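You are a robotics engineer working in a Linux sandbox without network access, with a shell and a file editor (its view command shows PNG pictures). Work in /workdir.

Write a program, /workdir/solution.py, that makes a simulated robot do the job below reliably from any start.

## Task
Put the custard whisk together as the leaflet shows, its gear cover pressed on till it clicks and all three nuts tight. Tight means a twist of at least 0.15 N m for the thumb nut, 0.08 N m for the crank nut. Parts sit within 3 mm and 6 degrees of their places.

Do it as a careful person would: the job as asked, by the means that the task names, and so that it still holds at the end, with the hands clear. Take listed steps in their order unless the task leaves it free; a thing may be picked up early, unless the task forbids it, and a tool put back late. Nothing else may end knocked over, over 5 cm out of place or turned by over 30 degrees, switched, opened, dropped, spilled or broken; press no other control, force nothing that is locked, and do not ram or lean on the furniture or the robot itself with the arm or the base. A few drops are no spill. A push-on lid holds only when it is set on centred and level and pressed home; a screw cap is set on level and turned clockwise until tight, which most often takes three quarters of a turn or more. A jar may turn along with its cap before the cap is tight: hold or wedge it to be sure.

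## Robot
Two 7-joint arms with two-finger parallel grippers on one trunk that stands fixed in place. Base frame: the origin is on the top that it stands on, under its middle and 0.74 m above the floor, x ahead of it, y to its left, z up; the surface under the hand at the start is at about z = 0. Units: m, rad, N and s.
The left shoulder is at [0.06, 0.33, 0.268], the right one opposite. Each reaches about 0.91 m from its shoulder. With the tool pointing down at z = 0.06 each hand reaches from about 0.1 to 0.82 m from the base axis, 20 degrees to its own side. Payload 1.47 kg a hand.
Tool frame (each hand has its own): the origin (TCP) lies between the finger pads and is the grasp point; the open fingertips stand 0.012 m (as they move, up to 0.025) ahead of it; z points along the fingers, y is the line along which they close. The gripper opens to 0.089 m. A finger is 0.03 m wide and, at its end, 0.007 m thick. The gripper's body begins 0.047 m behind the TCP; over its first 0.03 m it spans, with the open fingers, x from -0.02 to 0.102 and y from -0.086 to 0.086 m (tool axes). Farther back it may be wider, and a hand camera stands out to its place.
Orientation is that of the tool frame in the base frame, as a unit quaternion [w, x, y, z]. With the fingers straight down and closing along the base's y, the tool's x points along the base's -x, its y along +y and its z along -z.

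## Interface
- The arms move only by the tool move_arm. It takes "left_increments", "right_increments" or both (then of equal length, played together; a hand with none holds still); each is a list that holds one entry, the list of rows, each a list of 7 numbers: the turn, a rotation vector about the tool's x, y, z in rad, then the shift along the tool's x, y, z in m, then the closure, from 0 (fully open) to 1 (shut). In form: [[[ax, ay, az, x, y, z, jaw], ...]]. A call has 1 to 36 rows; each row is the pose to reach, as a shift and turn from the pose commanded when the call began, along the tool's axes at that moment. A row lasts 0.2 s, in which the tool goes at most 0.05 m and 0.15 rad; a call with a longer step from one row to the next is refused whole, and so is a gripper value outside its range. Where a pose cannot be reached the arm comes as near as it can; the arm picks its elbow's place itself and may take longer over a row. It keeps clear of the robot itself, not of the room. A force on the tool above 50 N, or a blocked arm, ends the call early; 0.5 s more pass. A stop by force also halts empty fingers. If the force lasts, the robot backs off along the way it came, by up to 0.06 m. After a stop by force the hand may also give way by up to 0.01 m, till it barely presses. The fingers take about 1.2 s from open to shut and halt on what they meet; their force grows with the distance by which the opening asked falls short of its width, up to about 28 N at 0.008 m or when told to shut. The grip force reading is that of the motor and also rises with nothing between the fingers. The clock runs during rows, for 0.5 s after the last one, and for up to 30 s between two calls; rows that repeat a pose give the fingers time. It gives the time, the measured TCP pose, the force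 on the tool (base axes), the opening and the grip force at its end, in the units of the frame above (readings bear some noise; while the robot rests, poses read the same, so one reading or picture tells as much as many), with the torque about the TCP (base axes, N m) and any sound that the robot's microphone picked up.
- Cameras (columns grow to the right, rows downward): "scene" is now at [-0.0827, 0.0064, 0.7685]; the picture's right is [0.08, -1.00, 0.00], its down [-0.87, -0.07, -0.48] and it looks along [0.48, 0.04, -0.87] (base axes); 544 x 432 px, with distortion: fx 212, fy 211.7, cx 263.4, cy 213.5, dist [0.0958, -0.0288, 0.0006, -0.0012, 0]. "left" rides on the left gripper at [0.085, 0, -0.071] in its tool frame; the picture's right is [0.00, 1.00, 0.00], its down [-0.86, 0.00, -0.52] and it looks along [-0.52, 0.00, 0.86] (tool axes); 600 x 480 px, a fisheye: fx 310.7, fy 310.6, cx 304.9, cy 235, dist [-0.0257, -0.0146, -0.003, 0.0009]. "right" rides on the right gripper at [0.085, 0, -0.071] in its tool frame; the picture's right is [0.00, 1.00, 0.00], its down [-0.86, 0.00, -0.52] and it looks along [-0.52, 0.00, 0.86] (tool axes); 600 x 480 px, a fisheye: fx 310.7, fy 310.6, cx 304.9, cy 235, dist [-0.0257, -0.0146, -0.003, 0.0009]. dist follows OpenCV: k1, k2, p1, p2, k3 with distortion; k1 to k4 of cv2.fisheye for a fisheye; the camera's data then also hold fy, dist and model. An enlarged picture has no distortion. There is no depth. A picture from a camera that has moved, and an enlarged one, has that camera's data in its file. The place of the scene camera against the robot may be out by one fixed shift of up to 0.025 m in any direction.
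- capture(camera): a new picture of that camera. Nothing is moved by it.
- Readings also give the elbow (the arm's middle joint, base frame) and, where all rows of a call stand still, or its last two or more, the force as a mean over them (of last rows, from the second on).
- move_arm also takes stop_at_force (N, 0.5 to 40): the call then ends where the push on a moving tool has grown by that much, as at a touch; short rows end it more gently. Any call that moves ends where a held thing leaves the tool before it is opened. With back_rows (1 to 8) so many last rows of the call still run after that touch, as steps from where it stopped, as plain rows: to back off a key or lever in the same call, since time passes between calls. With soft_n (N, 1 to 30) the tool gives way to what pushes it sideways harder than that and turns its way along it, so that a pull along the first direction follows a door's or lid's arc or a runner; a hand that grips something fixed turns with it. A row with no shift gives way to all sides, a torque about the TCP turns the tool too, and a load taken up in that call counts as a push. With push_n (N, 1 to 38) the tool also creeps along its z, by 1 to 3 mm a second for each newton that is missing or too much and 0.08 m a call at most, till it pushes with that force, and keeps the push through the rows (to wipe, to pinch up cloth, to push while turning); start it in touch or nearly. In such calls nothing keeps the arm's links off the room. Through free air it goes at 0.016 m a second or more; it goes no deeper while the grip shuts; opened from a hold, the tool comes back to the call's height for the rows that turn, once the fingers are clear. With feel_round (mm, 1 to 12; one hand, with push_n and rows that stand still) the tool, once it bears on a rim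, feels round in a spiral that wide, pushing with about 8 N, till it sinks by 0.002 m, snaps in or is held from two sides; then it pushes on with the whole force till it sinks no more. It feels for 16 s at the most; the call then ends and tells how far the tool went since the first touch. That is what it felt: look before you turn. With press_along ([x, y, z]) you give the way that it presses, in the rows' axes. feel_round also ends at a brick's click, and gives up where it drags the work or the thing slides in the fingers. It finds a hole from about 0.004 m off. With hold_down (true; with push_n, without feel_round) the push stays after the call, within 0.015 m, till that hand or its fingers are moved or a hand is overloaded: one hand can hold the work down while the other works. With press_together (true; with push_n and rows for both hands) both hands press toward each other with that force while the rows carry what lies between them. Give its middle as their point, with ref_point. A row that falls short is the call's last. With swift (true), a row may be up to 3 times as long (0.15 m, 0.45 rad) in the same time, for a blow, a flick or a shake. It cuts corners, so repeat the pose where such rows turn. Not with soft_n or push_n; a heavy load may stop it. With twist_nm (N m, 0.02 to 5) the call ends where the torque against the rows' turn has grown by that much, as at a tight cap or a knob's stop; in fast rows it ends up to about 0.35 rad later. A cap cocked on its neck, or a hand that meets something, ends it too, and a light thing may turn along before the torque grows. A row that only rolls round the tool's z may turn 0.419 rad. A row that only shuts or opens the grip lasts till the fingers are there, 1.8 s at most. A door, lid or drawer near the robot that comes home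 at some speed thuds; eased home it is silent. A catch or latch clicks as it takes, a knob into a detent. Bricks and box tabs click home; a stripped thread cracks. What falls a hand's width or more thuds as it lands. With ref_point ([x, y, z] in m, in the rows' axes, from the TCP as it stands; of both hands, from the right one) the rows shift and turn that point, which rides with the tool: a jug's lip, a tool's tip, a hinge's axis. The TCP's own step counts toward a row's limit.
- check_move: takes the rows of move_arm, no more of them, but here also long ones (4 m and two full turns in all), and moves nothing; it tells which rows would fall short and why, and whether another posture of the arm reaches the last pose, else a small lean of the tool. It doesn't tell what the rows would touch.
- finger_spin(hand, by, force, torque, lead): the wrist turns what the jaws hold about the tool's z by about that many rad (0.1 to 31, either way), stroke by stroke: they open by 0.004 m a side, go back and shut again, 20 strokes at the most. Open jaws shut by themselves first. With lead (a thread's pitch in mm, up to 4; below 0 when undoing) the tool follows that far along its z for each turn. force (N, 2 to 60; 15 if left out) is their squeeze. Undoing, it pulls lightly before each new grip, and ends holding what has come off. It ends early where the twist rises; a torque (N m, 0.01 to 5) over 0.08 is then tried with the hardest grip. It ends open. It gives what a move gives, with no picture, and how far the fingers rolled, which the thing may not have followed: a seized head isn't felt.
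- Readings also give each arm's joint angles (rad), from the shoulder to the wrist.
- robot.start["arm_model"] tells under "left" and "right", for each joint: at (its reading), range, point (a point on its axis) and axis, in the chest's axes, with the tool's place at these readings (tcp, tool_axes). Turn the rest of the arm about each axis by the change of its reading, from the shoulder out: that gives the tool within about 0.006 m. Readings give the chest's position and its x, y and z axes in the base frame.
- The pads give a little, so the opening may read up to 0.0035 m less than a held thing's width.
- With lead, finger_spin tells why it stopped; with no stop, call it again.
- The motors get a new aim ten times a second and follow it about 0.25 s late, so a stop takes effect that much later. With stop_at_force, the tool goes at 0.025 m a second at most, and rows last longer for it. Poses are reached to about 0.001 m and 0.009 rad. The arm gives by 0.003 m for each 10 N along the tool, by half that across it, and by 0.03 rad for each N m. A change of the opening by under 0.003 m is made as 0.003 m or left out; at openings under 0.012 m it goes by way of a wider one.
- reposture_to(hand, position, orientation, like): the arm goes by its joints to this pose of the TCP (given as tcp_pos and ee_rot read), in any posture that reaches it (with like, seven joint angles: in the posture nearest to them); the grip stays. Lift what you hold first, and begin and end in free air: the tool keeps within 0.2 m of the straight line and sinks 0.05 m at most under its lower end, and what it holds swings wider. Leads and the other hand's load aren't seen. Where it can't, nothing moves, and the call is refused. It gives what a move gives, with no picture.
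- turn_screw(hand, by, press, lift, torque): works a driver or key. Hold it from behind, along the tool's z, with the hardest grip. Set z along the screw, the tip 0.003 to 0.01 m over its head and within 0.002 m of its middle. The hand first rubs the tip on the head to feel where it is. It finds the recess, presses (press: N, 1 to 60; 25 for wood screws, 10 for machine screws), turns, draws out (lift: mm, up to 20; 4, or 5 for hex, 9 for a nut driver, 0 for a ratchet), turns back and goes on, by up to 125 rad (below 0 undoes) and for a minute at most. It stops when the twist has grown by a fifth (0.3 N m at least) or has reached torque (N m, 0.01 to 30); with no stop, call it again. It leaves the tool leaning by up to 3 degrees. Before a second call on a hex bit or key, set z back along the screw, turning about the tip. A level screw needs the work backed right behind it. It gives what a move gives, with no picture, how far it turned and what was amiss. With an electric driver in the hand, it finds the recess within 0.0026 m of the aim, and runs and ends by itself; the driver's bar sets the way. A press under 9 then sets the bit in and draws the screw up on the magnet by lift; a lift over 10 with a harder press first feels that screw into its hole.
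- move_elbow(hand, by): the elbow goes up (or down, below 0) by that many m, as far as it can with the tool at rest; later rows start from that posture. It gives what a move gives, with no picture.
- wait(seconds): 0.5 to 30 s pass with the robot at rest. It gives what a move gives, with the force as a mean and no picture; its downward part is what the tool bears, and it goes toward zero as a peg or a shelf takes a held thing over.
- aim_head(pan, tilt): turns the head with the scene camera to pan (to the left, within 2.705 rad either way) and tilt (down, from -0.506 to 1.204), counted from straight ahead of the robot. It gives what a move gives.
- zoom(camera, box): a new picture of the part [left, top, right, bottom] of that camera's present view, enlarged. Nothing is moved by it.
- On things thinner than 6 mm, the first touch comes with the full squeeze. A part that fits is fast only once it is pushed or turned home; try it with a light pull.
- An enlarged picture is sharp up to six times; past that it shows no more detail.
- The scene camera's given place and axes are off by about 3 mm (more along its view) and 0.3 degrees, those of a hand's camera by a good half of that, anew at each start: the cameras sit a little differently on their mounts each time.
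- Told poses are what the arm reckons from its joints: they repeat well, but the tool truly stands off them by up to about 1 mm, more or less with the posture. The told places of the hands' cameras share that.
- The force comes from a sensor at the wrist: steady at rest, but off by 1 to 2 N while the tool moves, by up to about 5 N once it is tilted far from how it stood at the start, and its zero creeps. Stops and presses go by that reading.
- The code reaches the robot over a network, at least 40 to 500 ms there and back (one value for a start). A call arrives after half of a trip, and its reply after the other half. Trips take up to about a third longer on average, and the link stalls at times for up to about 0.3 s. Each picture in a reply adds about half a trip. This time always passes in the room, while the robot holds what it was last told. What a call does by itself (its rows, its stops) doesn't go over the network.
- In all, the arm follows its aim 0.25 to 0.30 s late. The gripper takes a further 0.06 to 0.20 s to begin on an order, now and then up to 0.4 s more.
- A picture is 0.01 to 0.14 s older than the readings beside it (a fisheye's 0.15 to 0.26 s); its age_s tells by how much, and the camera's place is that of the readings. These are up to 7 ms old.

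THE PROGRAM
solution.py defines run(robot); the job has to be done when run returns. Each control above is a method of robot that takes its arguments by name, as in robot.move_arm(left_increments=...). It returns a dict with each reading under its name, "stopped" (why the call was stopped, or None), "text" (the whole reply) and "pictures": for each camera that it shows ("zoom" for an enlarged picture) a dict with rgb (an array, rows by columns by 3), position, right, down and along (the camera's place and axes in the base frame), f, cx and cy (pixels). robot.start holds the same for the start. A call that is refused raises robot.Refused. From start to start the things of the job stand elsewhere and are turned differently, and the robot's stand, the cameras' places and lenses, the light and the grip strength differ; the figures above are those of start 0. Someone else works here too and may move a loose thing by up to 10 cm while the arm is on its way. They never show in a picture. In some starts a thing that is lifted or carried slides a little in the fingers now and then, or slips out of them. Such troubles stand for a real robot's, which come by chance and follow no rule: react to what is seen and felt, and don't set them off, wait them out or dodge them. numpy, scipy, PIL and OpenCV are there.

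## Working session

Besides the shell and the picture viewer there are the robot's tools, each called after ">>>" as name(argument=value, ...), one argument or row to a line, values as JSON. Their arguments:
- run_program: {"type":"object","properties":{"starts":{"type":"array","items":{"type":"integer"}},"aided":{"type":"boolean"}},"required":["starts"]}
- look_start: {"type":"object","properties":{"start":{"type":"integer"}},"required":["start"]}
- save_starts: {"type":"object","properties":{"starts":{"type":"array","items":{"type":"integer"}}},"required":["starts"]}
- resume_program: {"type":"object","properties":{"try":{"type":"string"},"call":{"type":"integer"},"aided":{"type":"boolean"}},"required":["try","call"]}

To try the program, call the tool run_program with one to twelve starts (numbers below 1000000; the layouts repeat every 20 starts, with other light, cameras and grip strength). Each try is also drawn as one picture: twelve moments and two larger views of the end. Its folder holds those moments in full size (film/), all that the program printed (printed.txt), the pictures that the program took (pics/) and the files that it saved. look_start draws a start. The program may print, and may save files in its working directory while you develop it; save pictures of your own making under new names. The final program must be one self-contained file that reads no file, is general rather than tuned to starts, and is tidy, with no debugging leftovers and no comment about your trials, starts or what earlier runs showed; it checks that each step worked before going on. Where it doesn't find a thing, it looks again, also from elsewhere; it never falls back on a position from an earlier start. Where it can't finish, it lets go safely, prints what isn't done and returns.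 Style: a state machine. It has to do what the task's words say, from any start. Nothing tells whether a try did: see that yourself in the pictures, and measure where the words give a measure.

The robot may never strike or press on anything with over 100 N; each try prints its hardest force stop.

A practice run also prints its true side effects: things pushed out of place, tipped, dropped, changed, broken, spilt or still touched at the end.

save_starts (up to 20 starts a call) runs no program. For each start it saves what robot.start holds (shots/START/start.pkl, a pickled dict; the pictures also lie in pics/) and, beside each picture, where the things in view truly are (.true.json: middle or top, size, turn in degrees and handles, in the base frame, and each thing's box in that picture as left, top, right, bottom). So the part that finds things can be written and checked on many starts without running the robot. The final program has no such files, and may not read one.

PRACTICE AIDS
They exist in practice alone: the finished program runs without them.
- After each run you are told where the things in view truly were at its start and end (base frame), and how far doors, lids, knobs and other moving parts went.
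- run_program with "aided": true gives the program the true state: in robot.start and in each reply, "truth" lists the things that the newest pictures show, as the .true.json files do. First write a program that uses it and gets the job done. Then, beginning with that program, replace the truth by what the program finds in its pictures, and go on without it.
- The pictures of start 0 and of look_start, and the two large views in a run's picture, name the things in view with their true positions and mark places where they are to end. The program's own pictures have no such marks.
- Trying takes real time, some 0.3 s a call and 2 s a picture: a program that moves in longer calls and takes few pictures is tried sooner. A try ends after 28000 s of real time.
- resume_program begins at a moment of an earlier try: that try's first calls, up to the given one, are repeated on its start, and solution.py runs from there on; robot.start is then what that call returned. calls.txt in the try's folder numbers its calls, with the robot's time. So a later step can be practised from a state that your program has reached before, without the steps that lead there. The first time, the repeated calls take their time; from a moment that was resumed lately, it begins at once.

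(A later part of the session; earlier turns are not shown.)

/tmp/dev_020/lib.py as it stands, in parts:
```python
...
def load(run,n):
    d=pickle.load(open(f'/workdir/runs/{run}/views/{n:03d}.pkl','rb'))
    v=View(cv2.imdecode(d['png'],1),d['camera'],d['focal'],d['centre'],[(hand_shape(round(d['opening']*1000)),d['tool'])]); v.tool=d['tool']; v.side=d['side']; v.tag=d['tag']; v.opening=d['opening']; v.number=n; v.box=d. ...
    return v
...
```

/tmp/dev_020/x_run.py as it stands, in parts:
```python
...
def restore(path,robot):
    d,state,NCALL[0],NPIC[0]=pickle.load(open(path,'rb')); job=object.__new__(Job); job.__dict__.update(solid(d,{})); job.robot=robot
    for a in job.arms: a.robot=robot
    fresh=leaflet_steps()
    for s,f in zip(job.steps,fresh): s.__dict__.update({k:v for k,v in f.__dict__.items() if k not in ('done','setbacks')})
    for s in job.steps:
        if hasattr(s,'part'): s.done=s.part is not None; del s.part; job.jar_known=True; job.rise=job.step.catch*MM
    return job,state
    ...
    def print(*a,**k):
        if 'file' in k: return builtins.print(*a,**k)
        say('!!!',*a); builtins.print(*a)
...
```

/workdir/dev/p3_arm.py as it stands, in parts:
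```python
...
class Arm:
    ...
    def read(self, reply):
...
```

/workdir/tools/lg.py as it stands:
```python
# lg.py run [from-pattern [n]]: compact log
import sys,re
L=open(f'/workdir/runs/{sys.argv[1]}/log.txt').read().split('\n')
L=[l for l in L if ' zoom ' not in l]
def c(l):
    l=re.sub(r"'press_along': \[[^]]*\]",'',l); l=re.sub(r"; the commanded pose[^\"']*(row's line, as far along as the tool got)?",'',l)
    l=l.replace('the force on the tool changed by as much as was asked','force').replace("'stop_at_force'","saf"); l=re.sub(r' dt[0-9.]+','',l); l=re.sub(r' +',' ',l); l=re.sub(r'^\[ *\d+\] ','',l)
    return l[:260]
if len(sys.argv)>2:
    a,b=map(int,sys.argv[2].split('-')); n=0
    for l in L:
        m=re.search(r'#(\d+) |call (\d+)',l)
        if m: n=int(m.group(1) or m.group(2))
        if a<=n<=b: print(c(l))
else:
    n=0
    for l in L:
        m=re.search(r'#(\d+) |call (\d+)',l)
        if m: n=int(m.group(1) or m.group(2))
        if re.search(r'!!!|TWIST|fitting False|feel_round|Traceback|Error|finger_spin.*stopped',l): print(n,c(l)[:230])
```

```bash
cd /workdir; OMP_NUM_THREADS=1 python3 tools/lg.py 021_start59 140-262 | cut -c1-240 | awk '!/check/ || ++n%6==1' | head -120; python3 - <<'E'
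import pickle,numpy as np
s=pickle.load(open('/workdir/shots/19/start.pkl','rb'))
for side in('left','right'):
    print(side,np.round(s['arm_model'][side]['range'],2).tolist()); print(np.round(s['arm_model'][side]['point'],3).tolist()); print(np.round(s['arm_model'][side]['axis'],2).tolist(), s['arm_model'][side]['at'])
E
```

```text
#140 check left hand would fall short: row 12, 13, 14, 15, 16, 17, 18, 19, 20, 21, 22 (row 12: joint 1 at its end (1 is at the shoulder); short by 0.002 m and 0.07 rad; another posture of the arm reaches the last pose)
#146 check left hand would fall short: row 11, 12, 13, 14, 15, 16, 17, 18, 19, 20, 21 (row 11: joint 1 at its end (1 is at the shoulder); short by 0.004 m and 0.122 rad; another posture of the arm reaches the last pose)
#149 L 20 [195.3 62.8 211.6] F [ 0.3 -0.1 -0.4] M [0.01 0.05 0.01] op0.0 q7 0.13 ['heard: thud', 'stopped in row 14 (left hand): the held thing left the tool']
!!! beater: the left arm did not get where it was sent (stopped in row 14 (left hand): the held thing left the tool
== recover beater call 149
#150 wait {'seconds': 1} []
== search beater call 150
!!! beater: the beater is not where it was
#155 check left hand would fall short: row 20, 21, 22, 23, 24, 25, 26, 27, 28 (row 20: joint 6, 7 at its end (1 is at the shoulder); short by 0.017 m and 0.087 rad; another posture of the arm reaches the last pose)
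#161 check left hand would fall short: row 12, 13, 14, 15, 16 (row 12: joint 6, 7 at its end (1 is at the shoulder); short by 0.027 m and 0.157 rad; another posture of the arm reaches the last pose)
#164 L 20 [304.3 451.8 281.2] F [ 0. -0.3 -1.3] M [ 0.02 -0.01 -0.01] op0.0 q7 0.70 
#165 L 10 [329.4 600.1 299.7] F [ 0.4 -0.1 -0.6] M [ 0. 0.04 -0.01] op0.0 q7 1.23 
#167 R 17 [197.3 53.2 201.5] F [ 0.4 -0.3 0.1] M [ 0.03 0.08 -0.02] op88.8 q7 -0.25 
beater [0.42] [54.7 49.5 19.2] t94.5 y-19.0
beater [0.33] [ 237.7 -140.3 5.2] t72.3 y26.2
beater [0.28] [304.4 -94.3 43. ] t113.5 y-146.8
beater [0.1] [381. -74.6 7.1] t80.9 y79.0
beater [0.] [ 16.2 -178.9 8.4] t69.9 y111.7
== choose beater call 168
== look beater call 168
#170 R 12 [117.1 38.8 124. ] F [ 0.6 -0.2 0.3] M [ 0.02 0.08 -0.01] op88.8 q7 0.80 
look beater [0.37] [55. 49. 18.8] t96.1 y-17.0
== plan beater call 171
#173 R 18 [ 330.9 -479.7 298.5] F [0.6 0.2 0. ] M [-0.04 0.1 0.01] op88.8 q7 -0.88 
plan left fitting True cost 0.38 open 26 pitch -70 [131.3 13.5 30.3] t153.9 y155.1
== approach beater call 173
#178 check left hand would fall short: row 18, 19, 20, 21, 22, 23, 24, 25 (row 18: joint 1 at its end (1 is at the shoulder); short by 0.031 m and 0.279 rad; another posture of the arm reaches the last pose)
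#184 L move_elbow {'by': 0.3} [329.4 599.8 299.9] F [ 0.2 -0.1 -0.6] M [-0.01 0.02 -0.01] op0.0 q7 0.96 ['left hand out of reach, approached as far as the arm can: row 1']
#185 check left hand would fall short: row 19, 20, 21, 22, 23, 24 (row 19: joint 1 at its end (1 is at the shoulder); short by 0.013 m and 0.087 rad; another posture of the arm reaches the last pose)
#191 check left hand would fall short: row 21, 22, 23, 24, 25, 26, 27 (row 21: joint 1 at its end (1 is at the shoulder); short by 0.018 m and 0.227 rad; another posture of the arm reaches the last pose)
!!! beater: the left arm has no clear way
== plan beater call 194
plan right fitting True cost 0.88 open 26 pitch 50 [138.8 10. 29.7] t133.9 y-24.9
== approach beater call 194
#196 R 20 [164.9 -2.5 55.1] F [0.7 0. 0.4] M [-0.03 0.02 0.02] op25.5 q7 -1.12 
pick beater [0.37 0.29] [56. 47.5 16.8] t89.5 y-17.9
moved 6.2 mm 7.0 deg
== take beater call 197
#198 R 6 {saf: 8} [148.5 8.7 48.6] F [ 0.6 -0.1 0.1] M [-0.01 0.05 0.01] op25.5 q7 -1.03 
#199 R 2 [148.3 8.8 48.7] F [0.7 0.1 0.1] M [-0.02 0.06 0.02] op25.5 q7 -1.02 
#200 R 9 {saf: 6} [135.5 14.4 32.7] F [ 0.6 -0.3 0.2] M [ 0. 0.03 -0.01] op25.5 q7 -1.01 
#201 R 1 [135.6 14.4 32.7] F [ 0.7 -0.1 0.5] M [ 0. 0.04 -0.01] op8.1 q7 -1.01 
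#202 R 7 [134.7 13.8 77.1] F [ 0.3 -0.4 -0.4] M [ 0.03 0.01 -0.03] op8.1 q7 -0.97 
== carry beater call 202
#204 R 20 [300.6 10.9 230.7] F [ 0.5 0. -0.3] M [-0.04 0.03 0.02] op8.1 q7 0.36 
#205 R 16 [416.2 37.1 206.2] F [ 0.7 0. -0.4] M [-0.03 0.06 0.04] op8.1 q7 1.46 
held beater [0.5] [404.7 48.5 114. ] t0.4 y135.0
grip change 12 [3.58 0.01 4.87] [ 3.22 -0.01 2.92]
whisk [0.55] [400.5 8.8 1.4] t0.4 y80.4
== align beater call 206
#208 R 4 {saf: 10} [418.3 35.1 128. ] F [ 0.7 -0.2 -0.4] M [0. 0.04 0.03] op8.1 q7 1.36 
held beater [0.34] [407.5 43.7 36.3] t0.8 y141.7
grip change 1 [ 4.43 -0.13 3.06] [2.31 0.09 1.77]
whisk [0.62] [399.9 9.3 1.1] t0.5 y80.0
off by 0.39 mm 0.81 deg [-0.23 0.28 -0.15]
== insert beater call 209
#210 R 2 {saf: 8} [417.6 34.7 124.6] F [ 0.5 0. -0.2] M [-0.04 0.02 0.03] op8.1 q7 1.35 
#211 R 2 [418.4 34.9 124.4] F [ 0.5 0. -0.2] M [-0.04 0.02 0.02] op8.1 q7 1.35 
#212 R 16 {saf: 7} [418.2 35.7 102.5] F [ 0.2 -0.3 0.9] M [-0.01 0.09 0.02] op8.1 q7 1.34 ["stopped in row 15 (right hand): force's line, as far along as the tool got"]
height -1.3 lateral [0.13 0.32]
== square_up beater call 212
== release beater call 212
#213 R 1 [418.3 35.7 102.5] F [ 0.6 -0.2 0. ] M [0.01 0.05 0.01] op16.8 q7 1.33 
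#214 R 7 [452.8 5.7 142.1] F [ 0.5 -0.1 0.2] M [-0.02 0.03 0. ] op16.8 q7 1.32 
whisk [0.6] [401.2 8.6 1.4] t0.5 y80.5
seated beater [0.23] [406.9 44.3 11.3] t1.5 y138.9
#217 R 20 [ 326.7 -479.1 302.4] F [ 0.7 -0.1 0.1] M [0.01 0.1 0.01] op16.8 q7 -1.01 
#218 R 2 [ 331.1 -479.9 299.8] F [ 0.6 -0.2 0.3] M [0.01 0.1 0.01] op16.8 q7 -1.02 
#220 check left hand would fall short: row 23, 24, 25, 26 (row 23: joint 1, 6 at its end (1 is at the shoulder); short by 0.018 m and 0.628 rad; another posture of the arm reaches the last pose)
#226 check left hand would fall short: row 25, 26, 27 (row 25: joint 1, 6 at its end (1 is at the shoulder); short by 0.017 m and 1.152 rad; another posture of the arm reaches the last pose)
#229 L move_elbow {'by': 0.3} [329.3 599.9 299.7] F [ 0.2 -0.2 -0.6] M [ 0.02 0.02 -0.01] op0.0 q7 0.96 ['left hand out of reach, approached as far as the arm can: row 1']
#233 check left hand would fall short: row 24, 25, 26, 27 (row 24: joint 1, 6 at its end (1 is at the shoulder); short by 0.022 m and 1.152 rad; another posture of the arm reaches the last pose)
#239 check left hand would fall short: row 19, 20, 21, 22, 23 (row 19: joint 6, 7 at its end (1 is at the shoulder); short by 0.002 m and 0.785 rad; another posture of the arm reaches the last pose)
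!!! beater: the left arm has no clear way
whisk [0.] [401.2 8.6 1.4] t0.5 y80.5
whisk [0.] [401.2 8.6 1.4] t0.5 y80.5
== seek_jar beater call 241
!!! beater: the jar is not where it was
#242 L 8 {saf: 15} [329.2 600. 336.8] F [ 0.3 0. -0.7] M [-0.03 0.04 -0.01] op88.8 q7 0.92 ['left hand out of reach, approached as far as the arm can: row 5 (row 5: joint 5, 6 at its end (1 is at the shoulder); short by 0.005 m and 0.0 rad)
#244 L 2 [329.3 599.9 336.8] F [ 0.3 0. -0.8] M [-0.03 0.04 -0.01] op88.8 q7 0.92 
!!! beater: the jar is not to be seen
== recover beater call 245
#246 wait {'seconds': 1} []
== survey beater call 246
#251 check left hand would fall short: row 25, 26 (row 25: joint 6, 7 at its end (1 is at the shoulder); short by 0.003 m and 0.82 rad; another posture of the arm reaches the last pose)
#257 L move_elbow {'by': 0.3} [329.3 599.9 336.8] F [ 0.3 -0.1 -0.7] M [-0.02 0.04 0. ] op88.8 q7 0.92 ['left hand out of reach, approached as far as the arm can: row 1']
#258 check left hand would fall short: row 25, 26 (row 25: joint 6, 7 at its end (1 is at the shoulder); short by 0.005 m and 0.803 rad; another posture of the arm reaches the last pose)
left [[-3.05, 3.05], [-2.02, 2.06], [-3.05, 3.05], [-0.05, 3.16], [-3.05, 3.05], [-1.66, 3.11], [-3.05, 3.05]]
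[[0.06, 0.33, 0.0], [0.06, 0.33, 0.0], [0.017, 0.366, 0.288], [0.063, 0.343, 0.297], [0.372, 0.181, 0.264], [0.372, 0.181, 0.264], [0.44, 0.145, 0.168]]
[[0.0, 0.0, -1.0], [0.64, 0.76, 0.0], [0.15, -0.12, -0.98], [0.46, 0.89, -0.04], [-0.84, 0.45, 0.31], [0.47, 0.88, -0.0], [0.0, 0.0, 1.0]] [0.70058, -0.19408, -0.22654, 2.07642, -0.04555, 1.25489, -2.64906]
right [[-3.05, 3.05], [-2.02, 2.06], [-3.05, 3.05], [-0.05, 3.16], [-3.05, 3.05], [-1.66, 3.11], [-3.05, 3.05]]
[[0.06, -0.33, 0.0], [0.06, -0.33, 0.0], [-0.02, -0.487, 0.234], [0.017, -0.463, 0.263], [0.282, -0.249, 0.346], [0.282, -0.249, 0.346], [0.338, -0.197, 0.249]]
[[0.0, 0.0, 1.0], [-0.89, 0.45, 0.0], [-0.27, -0.54, 0.8], [-0.66, 0.71, 0.25], [0.74, 0.67, 0.02], [-0.67, 0.74, 0.0], [-0.0, 0.0, -1.0]] [1.10095, -0.64525, -0.43581, 2.14396, -0.25621, 1.59558, -2.40367]
```

```bash
cd /workdir; cat > /tmp/j.py <<'E'
exec(open('/workdir/dev/lib.py').read())
import sys
run=sys.argv[1]; a,b=map(int,sys.argv[2].split('-'))
for f in sorted(glob.glob(f'/workdir/runs/{run}/ck/*.pkl')):
    n=int(f[-8:-4])
    if a<=n<=b:
        job,state=restore(f,None)
        print(n,state,job.arm.side,' | '.join(f'{np.round(x.joints,2)} {np.round(x.place*1000)}' for x in job.arms))
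E
OMP_NUM_THREADS=1 python3 /tmp/j.py 021_start59 100-270
```

```text
100 look right [ 1.44 -0.78 -1.65  1.48  2.62 -1.65  1.34] [329. 600. 302.] | [ 2.71 -0.8  -1.58  1.97 -0.87  1.47 -0.14] [391.  -8. 170.]
106 approach left [ 1.61 -1.05 -1.18  2.68  2.31 -1.34 -2.02] [237. 356. 132.] | [ 1.25 -1.6  -0.81  2.15 -0.83  2.08 -1.02] [ 331. -481.  298.]
109 take left [ 1.76 -1.06 -1.31  2.7   2.13 -1.28 -2.17] [262. 344.  97.] | [ 1.25 -1.6  -0.81  2.15 -0.83  2.08 -1.02] [ 331. -481.  298.]
113 put_down left [ 1.73 -1.06 -1.27  2.72  2.15 -1.29 -2.17] [257. 345. 103.] | [ 1.25 -1.6  -0.81  2.15 -0.83  2.08 -1.02] [ 331. -481.  298.]
149 recover left [ 2.38 -0.56 -1.12  2.27  2.77 -0.97  0.13] [195.  63. 212.] | [ 1.25 -1.6  -0.81  2.15 -0.83  2.08 -1.02] [ 331. -481.  298.]
150 search left [ 2.39 -0.56 -1.12  2.27  2.77 -0.97  0.12] [195.  63. 212.] | [ 1.25 -1.6  -0.81  2.15 -0.83  2.08 -1.02] [ 331. -481.  298.]
168 look right [ 1.47 -0.69 -1.79  1.46  2.72 -1.61  1.23] [329. 600. 300.] | [ 2.13 -0.07 -0.86  2.15 -0.11  1.22 -0.25] [197.  53. 202.]
171 plan right [ 1.47 -0.69 -1.79  1.46  2.72 -1.61  1.23] [329. 600. 300.] | [ 2.1  -0.11 -0.74  2.44  0.08  0.9   0.8 ] [117.  39. 124.]
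173 approach left [ 1.47 -0.69 -1.79  1.46  2.72 -1.61  1.23] [329. 600. 300.] | [ 1.43 -1.76 -0.7   2.13 -0.9   2.24 -0.88] [ 331. -480.  298.]
194 approach right [ 1.67 -0.48 -2.26  1.44  3.   -1.55  0.96] [329. 600. 300.] | [ 1.43 -1.76 -0.7   2.13 -0.9   2.24 -0.88] [ 331. -480.  298.]
197 take right [ 1.67 -0.48 -2.26  1.44  3.   -1.55  0.96] [329. 600. 300.] | [ 2.35 -1.71 -1.75  2.52 -1.09  1.16 -1.12] [165.  -2.  55.]
202 carry right [ 1.67 -0.48 -2.26  1.44  3.   -1.55  0.96] [329. 600. 300.] | [ 2.48 -1.64 -1.66  2.56 -1.13  1.14 -0.97] [135.  14.  77.]
206 align right [ 1.67 -0.48 -2.26  1.44  3.   -1.55  0.96] [329. 600. 300.] | [ 2.56 -0.86 -1.8   1.88  0.04  1.12  1.46] [416.  37. 206.]
209 insert right [ 1.67 -0.48 -2.26  1.44  3.   -1.55  0.96] [329. 600. 300.] | [ 2.68 -0.98 -1.95  1.84 -0.06  1.1   1.36] [418.  35. 128.]
212 release right [ 1.67 -0.48 -2.26  1.44  3.   -1.55  0.96] [329. 600. 300.] | [ 2.69 -1.01 -1.98  1.86 -0.08  1.04  1.34] [418.  36. 102.]
214 check right [ 1.67 -0.48 -2.26  1.44  3.   -1.55  0.96] [329. 600. 300.] | [ 2.64 -0.98 -1.95  1.74 -0.07  1.21  1.32] [453.   6. 142.]
239 check left [ 1.67 -0.48 -2.26  1.44  2.99 -1.55  0.96] [329. 600. 300.] | [ 1.24 -1.58 -0.81  2.16 -0.83  2.07 -1.02] [ 331. -480.  300.]
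241 seek_jar left [ 1.67 -0.48 -2.26  1.44  2.99 -1.55  0.96] [329. 600. 300.] | [ 1.24 -1.58 -0.81  2.16 -0.83  2.07 -1.02] [ 331. -480.  300.]
245 recover left [ 1.77 -0.44 -2.4   1.31  3.05 -1.66  0.92] [329. 600. 337.] | [ 1.24 -1.58 -0.81  2.16 -0.83  2.07 -1.02] [ 331. -480.  300.]
246 survey left [ 1.77 -0.44 -2.4   1.31  3.05 -1.66  0.92] [329. 600. 337.] | [ 1.24 -1.58 -0.81  2.16 -0.83  2.07 -1.02] [ 331. -480.  300.]
267 survey left [ 1.77 -0.44 -2.4   1.31  3.05 -1.66  0.92] [329. 600. 337.] | [ 1.24 -1.58 -0.81  2.16 -0.83  2.07 -1.02] [ 331. -480.  300.]
```

```bash
cd /workdir; grep -l reposture runs/*/log.txt | head -20; grep -h -B1 -A1 reposture runs/*/log.txt | cut -c1-330 | head -40; sed -n 125,145p /tmp/dev_015/p5_plan.py
```

```text
runs/015_start26/log.txt
runs/015_start33/log.txt
runs/015_start39/log.txt
[1651] #323 R 9  dt3.0 [ 340.  -263.4  359.3] F [-0.7 -0.7 -0.3] M [ 0.13 -0.1  -0.03] op88.4 q7 -0.85 
[1654] #324 R reposture_to {'position': [0.34, -0.2634, 0.3593], 'orientation': [-0.09299535034872115, 0.7009649526285308, 0.700964952628531, 0.09299535034872095], 'like': [0.0629619676563389, -0.671269056444545, -0.03416045551944405, 2.272311089637052, 0.24235647775858404, 1.5317101021196562, -1.543475639186262]} dt2.8 [ 339.9 
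[1656] !!! cover: the right arm has no clear way
--
[ 900] #140 R 9  dt2.9 [ 340.3 -263.7  359.4] F [0. 0. 0.] M [ 0.01 -0.01  0.  ] op42.4 q7 -1.08 
[ 903] #141 R reposture_to {'position': [0.3403, -0.2637, 0.3594], 'orientation': [-0.09002021180658074, 0.7011574275156999, 0.7011574275157001, 0.09302088553346663], 'like': [0.06464826607119643, -0.6737381056832527, -0.03389609991330172, 2.2738139055509836, 0.23804172731517367, 1.5277539906438178, -1.5416390552760815]} dt2.7 [
[ 906] #142 check right hand would fall short: row 20 (row 20: the arm would meet the robot's body; short by 0.019 m and 0.0 rad; another posture of the arm reaches the last pose)
--
[ 907] #151 R 12  dt6.7 [ 340.2 -264.2  360.4] F [-0.1  0.5  0.3] M [ 0.    0.06 -0.03] op8.1 q7 -1.62 
[ 912] #152 R reposture_to {'position': [0.3402, -0.2642, 0.3604], 'orientation': [0.49480557960332017, 0.08396700744783608, 0.8636606480348852, -0.04698153988152734], 'like': [0.7922068463549222, -1.3998634059584627, -0.01929290398924942, 2.9275148545462812, -0.9563167397402981, 1.0947889520974137, -1.935394963537091]} dt5.1 [ 
[ 923] #154 R 15  dt9.0 [388.3  49.5 126.7] F [-0.3  0.5  0.4] M [-0.01  0.06 -0.02] op8.1 q7 -0.69 
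            return path + [goal]
    return None


def travel(table, arm, goal, then=()):
    """Takes the hand to a pose; if its joints are wound up too far for that, it unwinds them high over the table."""
    path = route(table, arm, goal, then)
    if path is None and abs(arm.joints[2]) > 0.8:
        aloft = route(table, arm, placed(arm.pose, arm.kinematics.shoulder * [0, 0.8, 0] + [0.34, 0, 0.36]))
        if aloft:
            arm.follow(aloft)
            arm.unwind()
            path = route(table, arm, goal, then)
    if path is None:
        arm.refused.append(goal)
        raise OutOfReach(f"the {arm.side} arm has no clear way")
    if len(path) < 7 and goal[2, 3] < arm.place[2]:
        arm.follow(path, stop_at_force=10)
    else:
        arm.follow(path)
```

```bash
cd /workdir; cat > /tmp/j2.py <<'E'
exec(open('/workdir/dev/lib.py').read())
for run in sorted(glob.glob('/workdir/runs/02*')):
    J={'left':[], 'right':[]}
    for f in sorted(glob.glob(f'{run}/ck/*.pkl')):
        d=pickle.load(open(f,'rb'))[0]
        for a in d['arms']: J[a['side']].append(np.r_[int(f[-8:-4]),a['joints']])
    out=run[-11:]
    for s in J:
        q=np.array(J[s]); fl=q[(np.abs(q[:,5])>1.57)|(q[:,6]<0),0]
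        out+=' | %s q1max %.1f q3 %.1f..%.1f q6min %.2f flips %s'%(s[0],q[:,1].max(),q[:,3].min(),q[:,3].max(),q[:,6].min(),(len(fl),int(fl[0]),int(fl[-1])) if len(fl) else '-')
    print(out)
E
OMP_NUM_THREADS=1 python3 /tmp/j2.py
```

```text
020_start43 | l q1max 0.9 q3 -1.2..1.2 q6min 0.61 flips - | r q1max 1.3 q3 -0.9..0.5 q6min 0.56 flips -
020_start47 | l q1max 1.4 q3 -1.6..0.6 q6min 0.48 flips - | r q1max 1.4 q3 -0.9..-0.8 q6min 1.40 flips -
020_start50 | l q1max 1.1 q3 -1.2..1.2 q6min 0.63 flips - | r q1max 1.3 q3 -1.1..2.4 q6min 0.68 flips -
020_start51 | l q1max 1.2 q3 -1.0..2.2 q6min -0.10 flips (2, 56, 60) | r q1max 2.6 q3 -1.8..0.3 q6min 0.57 flips -
020_start52 | l q1max 1.7 q3 -1.8..0.7 q6min 0.61 flips - | r q1max 0.8 q3 -0.8..2.2 q6min 0.63 flips -
020_start53 | l q1max 1.5 q3 -1.6..2.3 q6min 0.60 flips - | r q1max 1.4 q3 -1.5..1.2 q6min 0.44 flips -
020_start54 | l q1max 0.7 q3 -1.1..0.7 q6min 0.65 flips - | r q1max 1.5 q3 -1.2..-0.7 q6min 1.31 flips -
020_start55 | l q1max 0.8 q3 -1.2..1.0 q6min 0.59 flips - | r q1max 1.6 q3 -0.9..0.1 q6min 0.60 flips -
021_start44 | l q1max 2.6 q3 -2.7..1.7 q6min 0.21 flips - | r q1max 0.8 q3 -0.9..0.5 q6min 0.56 flips -
021_start49 | l q1max 0.9 q3 -1.1..1.8 q6min 0.64 flips - | r q1max 1.2 q3 -1.0..0.5 q6min 0.56 flips -
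021_start56 | l q1max 1.0 q3 -1.0..1.8 q6min 0.18 flips - | r q1max 0.8 q3 -0.9..0.7 q6min 0.56 flips -
021_start58 | l q1max 1.4 q3 -1.2..0.8 q6min 0.57 flips - | r q1max 0.9 q3 -0.9..0.7 q6min 0.59 flips -
021_start59 | l q1max 2.4 q3 -2.4..2.0 q6min -1.66 flips (41, 68, 584) | r q1max 2.7 q3 -2.0..-0.2 q6min 0.67 flips -
021_start67 | l q1max 1.7 q3 -1.2..2.0 q6min 0.49 flips - | r q1max 1.4 q3 -1.3..0.9 q6min 0.60 flips -
021_start73 | l q1max 1.9 q3 -1.1..1.8 q6min 0.59 flips - | r q1max 0.9 q3 -1.5..1.6 q6min -0.04 flips (1, 158, 158)
021_start74 | l q1max 2.8 q3 -2.4..1.9 q6min 0.51 flips - | r q1max 1.3 q3 -0.9..-0.0 q6min 0.59 flips -
```

```bash
cd /workdir; grep -h -B2 -A1 reposture runs/015*/log.txt | sed -e "s/'position.*'like'/like/" | cut -c1-420; OMP_NUM_THREADS=1 python3 /tmp/j.py 021_start59 20-100;  OMP_NUM_THREADS=1 python3 /tmp/j.py 021_start74 0-600 | awk 'NR%3==0' | cut -c1-100
```

```text
[1645] #321 L 7  dt2.2 [329.4 599.9 300.8] F [ 0.3 -0.3  0.4] M [ 0.05  0.03 -0.01] op76.0 q7 -1.74 
[1651] #323 R 9  dt3.0 [ 340.  -263.4  359.3] F [-0.7 -0.7 -0.3] M [ 0.13 -0.1  -0.03] op88.4 q7 -0.85 
[1654] #324 R reposture_to {like: [0.0629619676563389, -0.671269056444545, -0.03416045551944405, 2.272311089637052, 0.24235647775858404, 1.5317101021196562, -1.543475639186262]} dt2.8 [ 339.9 -263.   359.1] F [-0.5 -0.6 -0.2] M [ 0.11 -0.06 -0.03] op88.4 q7 -1.54 
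[1656] !!! cover: the right arm has no clear way
--
[ 889] == pick thumb nut call 138
[ 900] #140 R 9  dt2.9 [ 340.3 -263.7  359.4] F [0. 0. 0.] M [ 0.01 -0.01  0.  ] op42.4 q7 -1.08 
[ 903] #141 R reposture_to {like: [0.06464826607119643, -0.6737381056832527, -0.03389609991330172, 2.2738139055509836, 0.23804172731517367, 1.5277539906438178, -1.5416390552760815]} dt2.7 [ 328.5 -268.4  360.5] F [0.2 0.2 0.4] M [-0.04  0.02  0.  ] op42.4 q7 -1.26 ['the right wrist leant on something, up to 45 N', 'hardest press of base, trunk or arm so far: 37 N', 'stops so far: 1', 'stopped (right hand): the arm wa
[ 906] #142 check right hand would fall short: row 20 (row 20: the arm would meet the robot's body; short by 0.019 m and 0.0 rad; another posture of the arm reaches the last pose)
--
[ 899] #149 check right hand would fall short: row 18, 19, 20, 21, 22, 23 (row 18: joint 2, 7 at its end (1 is at the shoulder); short by 0.001 m and 0.192 rad; another posture of the arm reaches the last pose)
[ 907] #151 R 12  dt6.7 [ 340.2 -264.2  360.4] F [-0.1  0.5  0.3] M [ 0.    0.06 -0.03] op8.1 q7 -1.62 
[ 912] #152 R reposture_to {like: [0.7922068463549222, -1.3998634059584627, -0.01929290398924942, 2.9275148545462812, -0.9563167397402981, 1.0947889520974137, -1.935394963537091]} dt5.1 [ 340.  -264.   360.4] F [-0.1  0.3  0.2] M [ 0.02  0.05 -0.01] op8.1 q7 -1.94 
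[ 923] #154 R 15  dt9.0 [388.3  49.5 126.7] F [-0.3  0.5  0.4] M [-0.01  0.06 -0.02] op8.1 q7 -0.69 
28 verify right [ 0.58 -0.6  -1.16  1.98 -0.31  1.56 -2.01] [330. 600. 300.] | [ 0.73 -1.01 -0.91  2.23 -0.48  1.64 -1.5 ] [ 330. -480.  301.]
31 look left [ 0.43 -0.35  0.08  2.76 -0.29  1.28 -0.39] [248. 302. 117.] | [ 0.73 -1.01 -0.91  2.23 -0.48  1.64 -1.5 ] [ 330. -480.  301.]
34 plan left [ 0.43 -0.36 -0.05  2.67 -0.15  0.98 -0.58] [339. 244. 135.] | [ 0.73 -1.01 -0.91  2.23 -0.48  1.64 -1.5 ] [ 330. -480.  301.]
36 approach right [ 0.48 -0.5  -1.12  1.99 -0.22  1.53 -2.11] [329. 600. 300.] | [ 0.73 -1.01 -0.91  2.23 -0.48  1.64 -1.5 ] [ 330. -480.  301.]
40 take right [ 0.48 -0.5  -1.12  1.99 -0.22  1.53 -2.11] [329. 600. 300.] | [ 1.26  0.64 -0.18  1.56  0.11  0.97 -0.36] [326. 218.  88.]
45 put_down right [ 0.48 -0.5  -1.12  1.99 -0.22  1.53 -2.11] [329. 600. 300.] | [ 1.27  0.63 -0.19  1.57  0.13  0.97 -0.38] [326. 217.  92.]
53 look right [ 0.48 -0.5  -1.12  1.99 -0.22  1.53 -2.11] [329. 600. 300.] | [ 1.55 -0.05 -0.22  2.52 -0.02  0.67  1.35] [156.  46.  96.]
58 approach left [ 0.52 -0.22  0.65  2.53  0.08  0.95 -0.47] [200.  27. 124.] | [ 1.26 -1.61 -0.8   2.15 -0.84  2.09 -1.  ] [ 330. -480.  299.]
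61 take left [ 0.59  0.08  0.22  2.45  0.35  0.92 -2.57] [254.  46.  67.] | [ 1.26 -1.61 -0.8   2.15 -0.84  2.09 -1.  ] [ 330. -480.  299.]
65 carry left [ 0.6   0.02  0.25  2.5   0.36  0.92 -2.54] [238.  45.  76.] | [ 1.26 -1.61 -0.8   2.15 -0.84  2.09 -1.  ] [ 330. -480.  299.]
68 align left [-0.44 -1.2   1.44  2.73 -0.57 -0.24 -1.35] [377. -24. 203.] | [ 1.26 -1.61 -0.8   2.15 -0.84  2.09 -1.  ] [ 330. -480.  299.]
89 insert left [-0.4  -1.66  1.95  2.47  2.13  0.2   2.93] [376. -23. 123.] | [ 1.26 -1.61 -0.8   2.15 -0.84  2.09 -1.  ] [ 330. -480.  299.]
91 release left [-0.42 -1.69  2.02  2.43  2.24  0.16  2.89] [374. -22.  98.] | [ 1.26 -1.61 -0.8   2.15 -0.84  2.09 -1.  ] [ 330. -480.  299.]
93 check left [-0.33 -1.37  2.02  2.48  2.38 -0.08  2.59] [320.  -7. 120.] | [ 1.26 -1.61 -0.8   2.15 -0.84  2.09 -1.  ] [ 330. -480.  299.]
100 look right [ 1.44 -0.78 -1.65  1.48  2.62 -1.65  1.34] [329. 600. 302.] | [ 2.71 -0.8  -1.58  1.97 -0.87  1.47 -0.14] [391.  -8. 170.]
31 approach left [ 0.86 -0.02 -0.5   2.26 -0.21  0.97 -1.09] [469. 211. 161.] | [ 0.32 -0.68 -0.74  
41 align left [ 1.09 -0.13 -0.38  2.22 -0.05  1.04 -1.05] [386.  53. 213.] | [ 0.32 -0.68 -0.74  2.2
49 check left [ 1.05 -0.06 -0.35  2.28 -0.01  0.92 -1.1 ] [387.  52. 169.] | [ 0.32 -0.68 -0.74  2.2
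57 take left [ 0.35 -0.04  0.05  2.63 -0.81  0.81  2.35] [399. 287.  74.] | [ 0.32 -0.68 -0.74  2.26
68 insert left [ 1.55 -0.65 -1.51  2.7   0.78  0.57  0.93] [388. 142. 126.] | [ 0.32 -0.68 -0.74  2.
77 look left [ 1.35 -0.07 -0.85  2.24  0.03  1.09  0.48] [406. 129. 171.] | [ 0.32 -0.68 -0.74  2.26
87 carry left [ 0.88  0.35 -1.25  2.29  0.48  0.8  -0.18] [477. 481. 100.] | [ 0.32 -0.68 -0.74  2.2
96 release left [ 2.37  0.34 -1.76  2.41  0.45  0.84 -1.3 ] [387.  89. 126.] | [ 0.32 -0.68 -0.74  2
102 recover left [ 2.19  0.69 -2.33  2.84  0.43  1.   -1.09] [296. 400. 111.] | [ 0.32 -0.68 -0.74  
113 take left [ 1.9  -0.14 -1.96  2.44 -0.22  0.65  0.44] [470. 353.  82.] | [ 0.32 -0.68 -0.74  2.2
124 insert left [ 2.69 -0.29 -1.84  2.17 -0.35  0.92 -0.67] [386.   0. 148.] | [ 0.32 -0.68 -0.74  2
133 check left [ 2.5  -0.39 -1.6   2.13 -0.46  1.05 -0.13] [386.   0. 182.] | [ 0.32 -0.68 -0.74  2.
140 look left [ 0.56 -0.95 -0.96  2.71 -0.61  1.29  1.18] [297. 426. 152.] | [ 0.32 -0.68 -0.74  2.2
150 take left [ 0.64 -1.21 -1.17  2.95 -1.12  1.29  0.45] [278. 407.  81.] | [ 0.32 -0.68 -0.74  2.2
160 insert left [ 1.85 -0.99 -1.25  2.46 -0.97  1.32 -0.66] [390. 184. 148.] | [ 0.32 -0.68 -0.74  2
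172 check left [ 0.33 -0.32  0.1   2.48  0.02  0.99  2.45] [384. 179. 188.] | [ 0.32 -0.68 -0.74  2.
184 check left [ 0.85 -0.35 -0.4   2.5  -0.16  0.97 -0.92] [384. 180. 180.] | [ 0.32 -0.68 -0.74  2.
193 take right [ 0.66 -0.72 -1.16  1.98 -0.41  1.6  -1.92] [329. 600. 300.] | [ 0.59  0.36 -0.49  2.
206 insert right [ 0.66 -0.72 -1.16  1.98 -0.41  1.6  -1.92] [329. 600. 300.] | [ 1.    0.19 -0.13  
212 check right [ 0.66 -0.72 -1.16  1.98 -0.41  1.6  -1.92] [329. 600. 300.] | [ 1.01  0.16 -0.16  1
219 take right [ 0.66 -0.72 -1.16  1.98 -0.41  1.6  -1.92] [329. 600. 300.] | [ 0.76 -0.14 -0.26  2.
229 insert right [ 0.66 -0.72 -1.16  1.98 -0.41  1.6  -1.92] [329. 600. 300.] | [ 1.01  0.37 -0.06  
234 look right [ 0.66 -0.72 -1.16  1.98 -0.41  1.6  -1.92] [329. 600. 300.] | [ 0.99  0.35 -0.04  1.
243 take left [-0.5  -0.55  1.87  2.35  0.19  0.53  0.73] [ 215. -111.   91.] | [ 0.74 -1.   -0.92  
254 insert left [ 0.28 -0.23  0.32  2.28  0.1   1.08 -2.06] [384.  92. 223.] | [ 0.74 -1.   -0.92  2
260 look left [ 0.29 -0.21  0.32  2.32  0.09  1.02 -2.05] [386.  94. 206.] | [ 0.74 -1.   -0.92  2.2
271 take left [ 0.52  0.73  0.52  1.52 -0.5   1.16 -0.42] [ 437. -121.   76.] | [ 0.75 -1.03 -0.91  
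286 approach left [0.42 0.02 0.75 2.3  0.01 1.   0.12] [211. -34. 129.] | [ 0.75 -1.03 -0.91  2.23 -
296 align left [ 0.44 -0.19  0.18  2.35  0.05  0.98 -0.96] [384.  93. 193.] | [ 0.75 -1.03 -0.91  2.
302 release left [ 0.44 -0.06  0.19  2.45  0.02  0.74 -0.94] [384.  92. 120.] | [ 0.75 -1.03 -0.91  
310 approach right [ 0.17 -0.29 -0.94  1.99 -0.03  1.5  -2.29] [330. 601. 298.] | [ 1.18 -0.09 -0.4 
320 align right [ 0.17 -0.29 -0.94  1.99 -0.03  1.5  -2.29] [330. 601. 298.] | [ 1.2   0.23 -0.31  1
327 check right [ 0.17 -0.29 -0.94  1.99 -0.03  1.5  -2.29] [330. 601. 298.] | [ 1.18  0.24 -0.28  1
334 take right [ 0.17 -0.29 -0.94  1.99 -0.03  1.5  -2.29] [330. 601. 298.] | [ 0.67 -0.03 -0.51  2.
344 insert right [ 0.17 -0.29 -0.94  1.99 -0.03  1.5  -2.29] [330. 601. 298.] | [ 1.14  0.26 -0.23  
354 check right [ 0.17 -0.29 -0.94  1.99 -0.03  1.5  -2.29] [330. 601. 298.] | [ 1.23  0.23 -0.35  1
```

```bash
cd /workdir; for r in runs/01[4-9]* runs/02*; do [ -f $r/log.txt ] && awk -v r=$r '/left the tool/ && /#/ {s=$0; sub(/ F .*/,"",s); sub(/^\[ *[0-9]+\] /,"",s); p=1; getline; t=$0; sub(/^\[ *[0-9]+\] !!! /,"",t); sub(/:.*/,"",t)} p&&/ look /&&!/==/ {l=$0; sub(/^\[ *[0-9]+\] +/,"",l); if (++n<=2) o=o" || "l} p&&(/== plan/||/== pick/){print r,t,s,o; p=0;n=0;o=""} END{if(p) print r,t,s,o,"(end)"}' $r/log.txt; done | cut -c6-260
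```

```text
015_start22 bridge #85 L 20  dt3.8 [471.1 382.  149.9]  || look bridge [0.64] [476.5 401.4   8.9] t1.6 y34.7
015_start22 bridge #102 L 20  dt6.5 [442.6 293.7 152.6]  || look bridge [0.71] [453.4 335.8  10.7] t0.8 y11.1
020_start43 small gear #182 R 7  dt5.2 [ 354.9 -147.    82.9]  || look small gear [0.6] [ 355.2 -146.9   11.6] t0.3 y-5.9
020_start51 crank nut #294 R 7  dt2.6 [ 528.  -337.3   71.2]  || look crank nut [0.49] [ 526.9 -325.1   12.1] t89.4 y93.3
020_start52 beater #61 L 7  dt3.4 [228.8 472.   96.4]  || look beater [0.42] [208.9 461.9  22. ] t91.7 y30.5
020_start52 thumb nut #183 L 20  dt6.2 [184.2 556.7 125.7]  || look thumb nut [0.53] [ 75.9 527.5  14.3] t90.9 y114.5
020_start52 thumb nut #204 L 20  dt2.8 [132.8 567.9 152.9]  || look thumb nut [0.42] [101.5 509.6  22.1] t179.8 y45.1
020_start52 small gear #346 R 20  dt4.9 [448.6 -33.8 205.8]  || look small gear [0.6] [465.  -95.9  11.5] t0.2 y62.1
021_start44 thumb nut #195 L 18  dt5.7 [440.3 401.3 149.2]  || look thumb nut [0.53] [435.9 350.2  32.2] t179.8 y-59.0
021_start44 large gear #370 R 12  dt0.8 [386.9 -76.9 103.9]  || look large gear [0.57] [386.7 -78.7  11.2] t0.2 y-145.6
021_start59 beater #149 L 20  dt4.8 [195.3  62.8 211.6]  || look beater [0.37] [55.  49.  18.8] t96.1 y-17.0
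021_start67 large gear #261 L 20  dt2.6 [ 247.7 -134.8  183.4]  || look large gear [0.6] [ 161.7 -274.5   27.4] t126.7 y140.6
```

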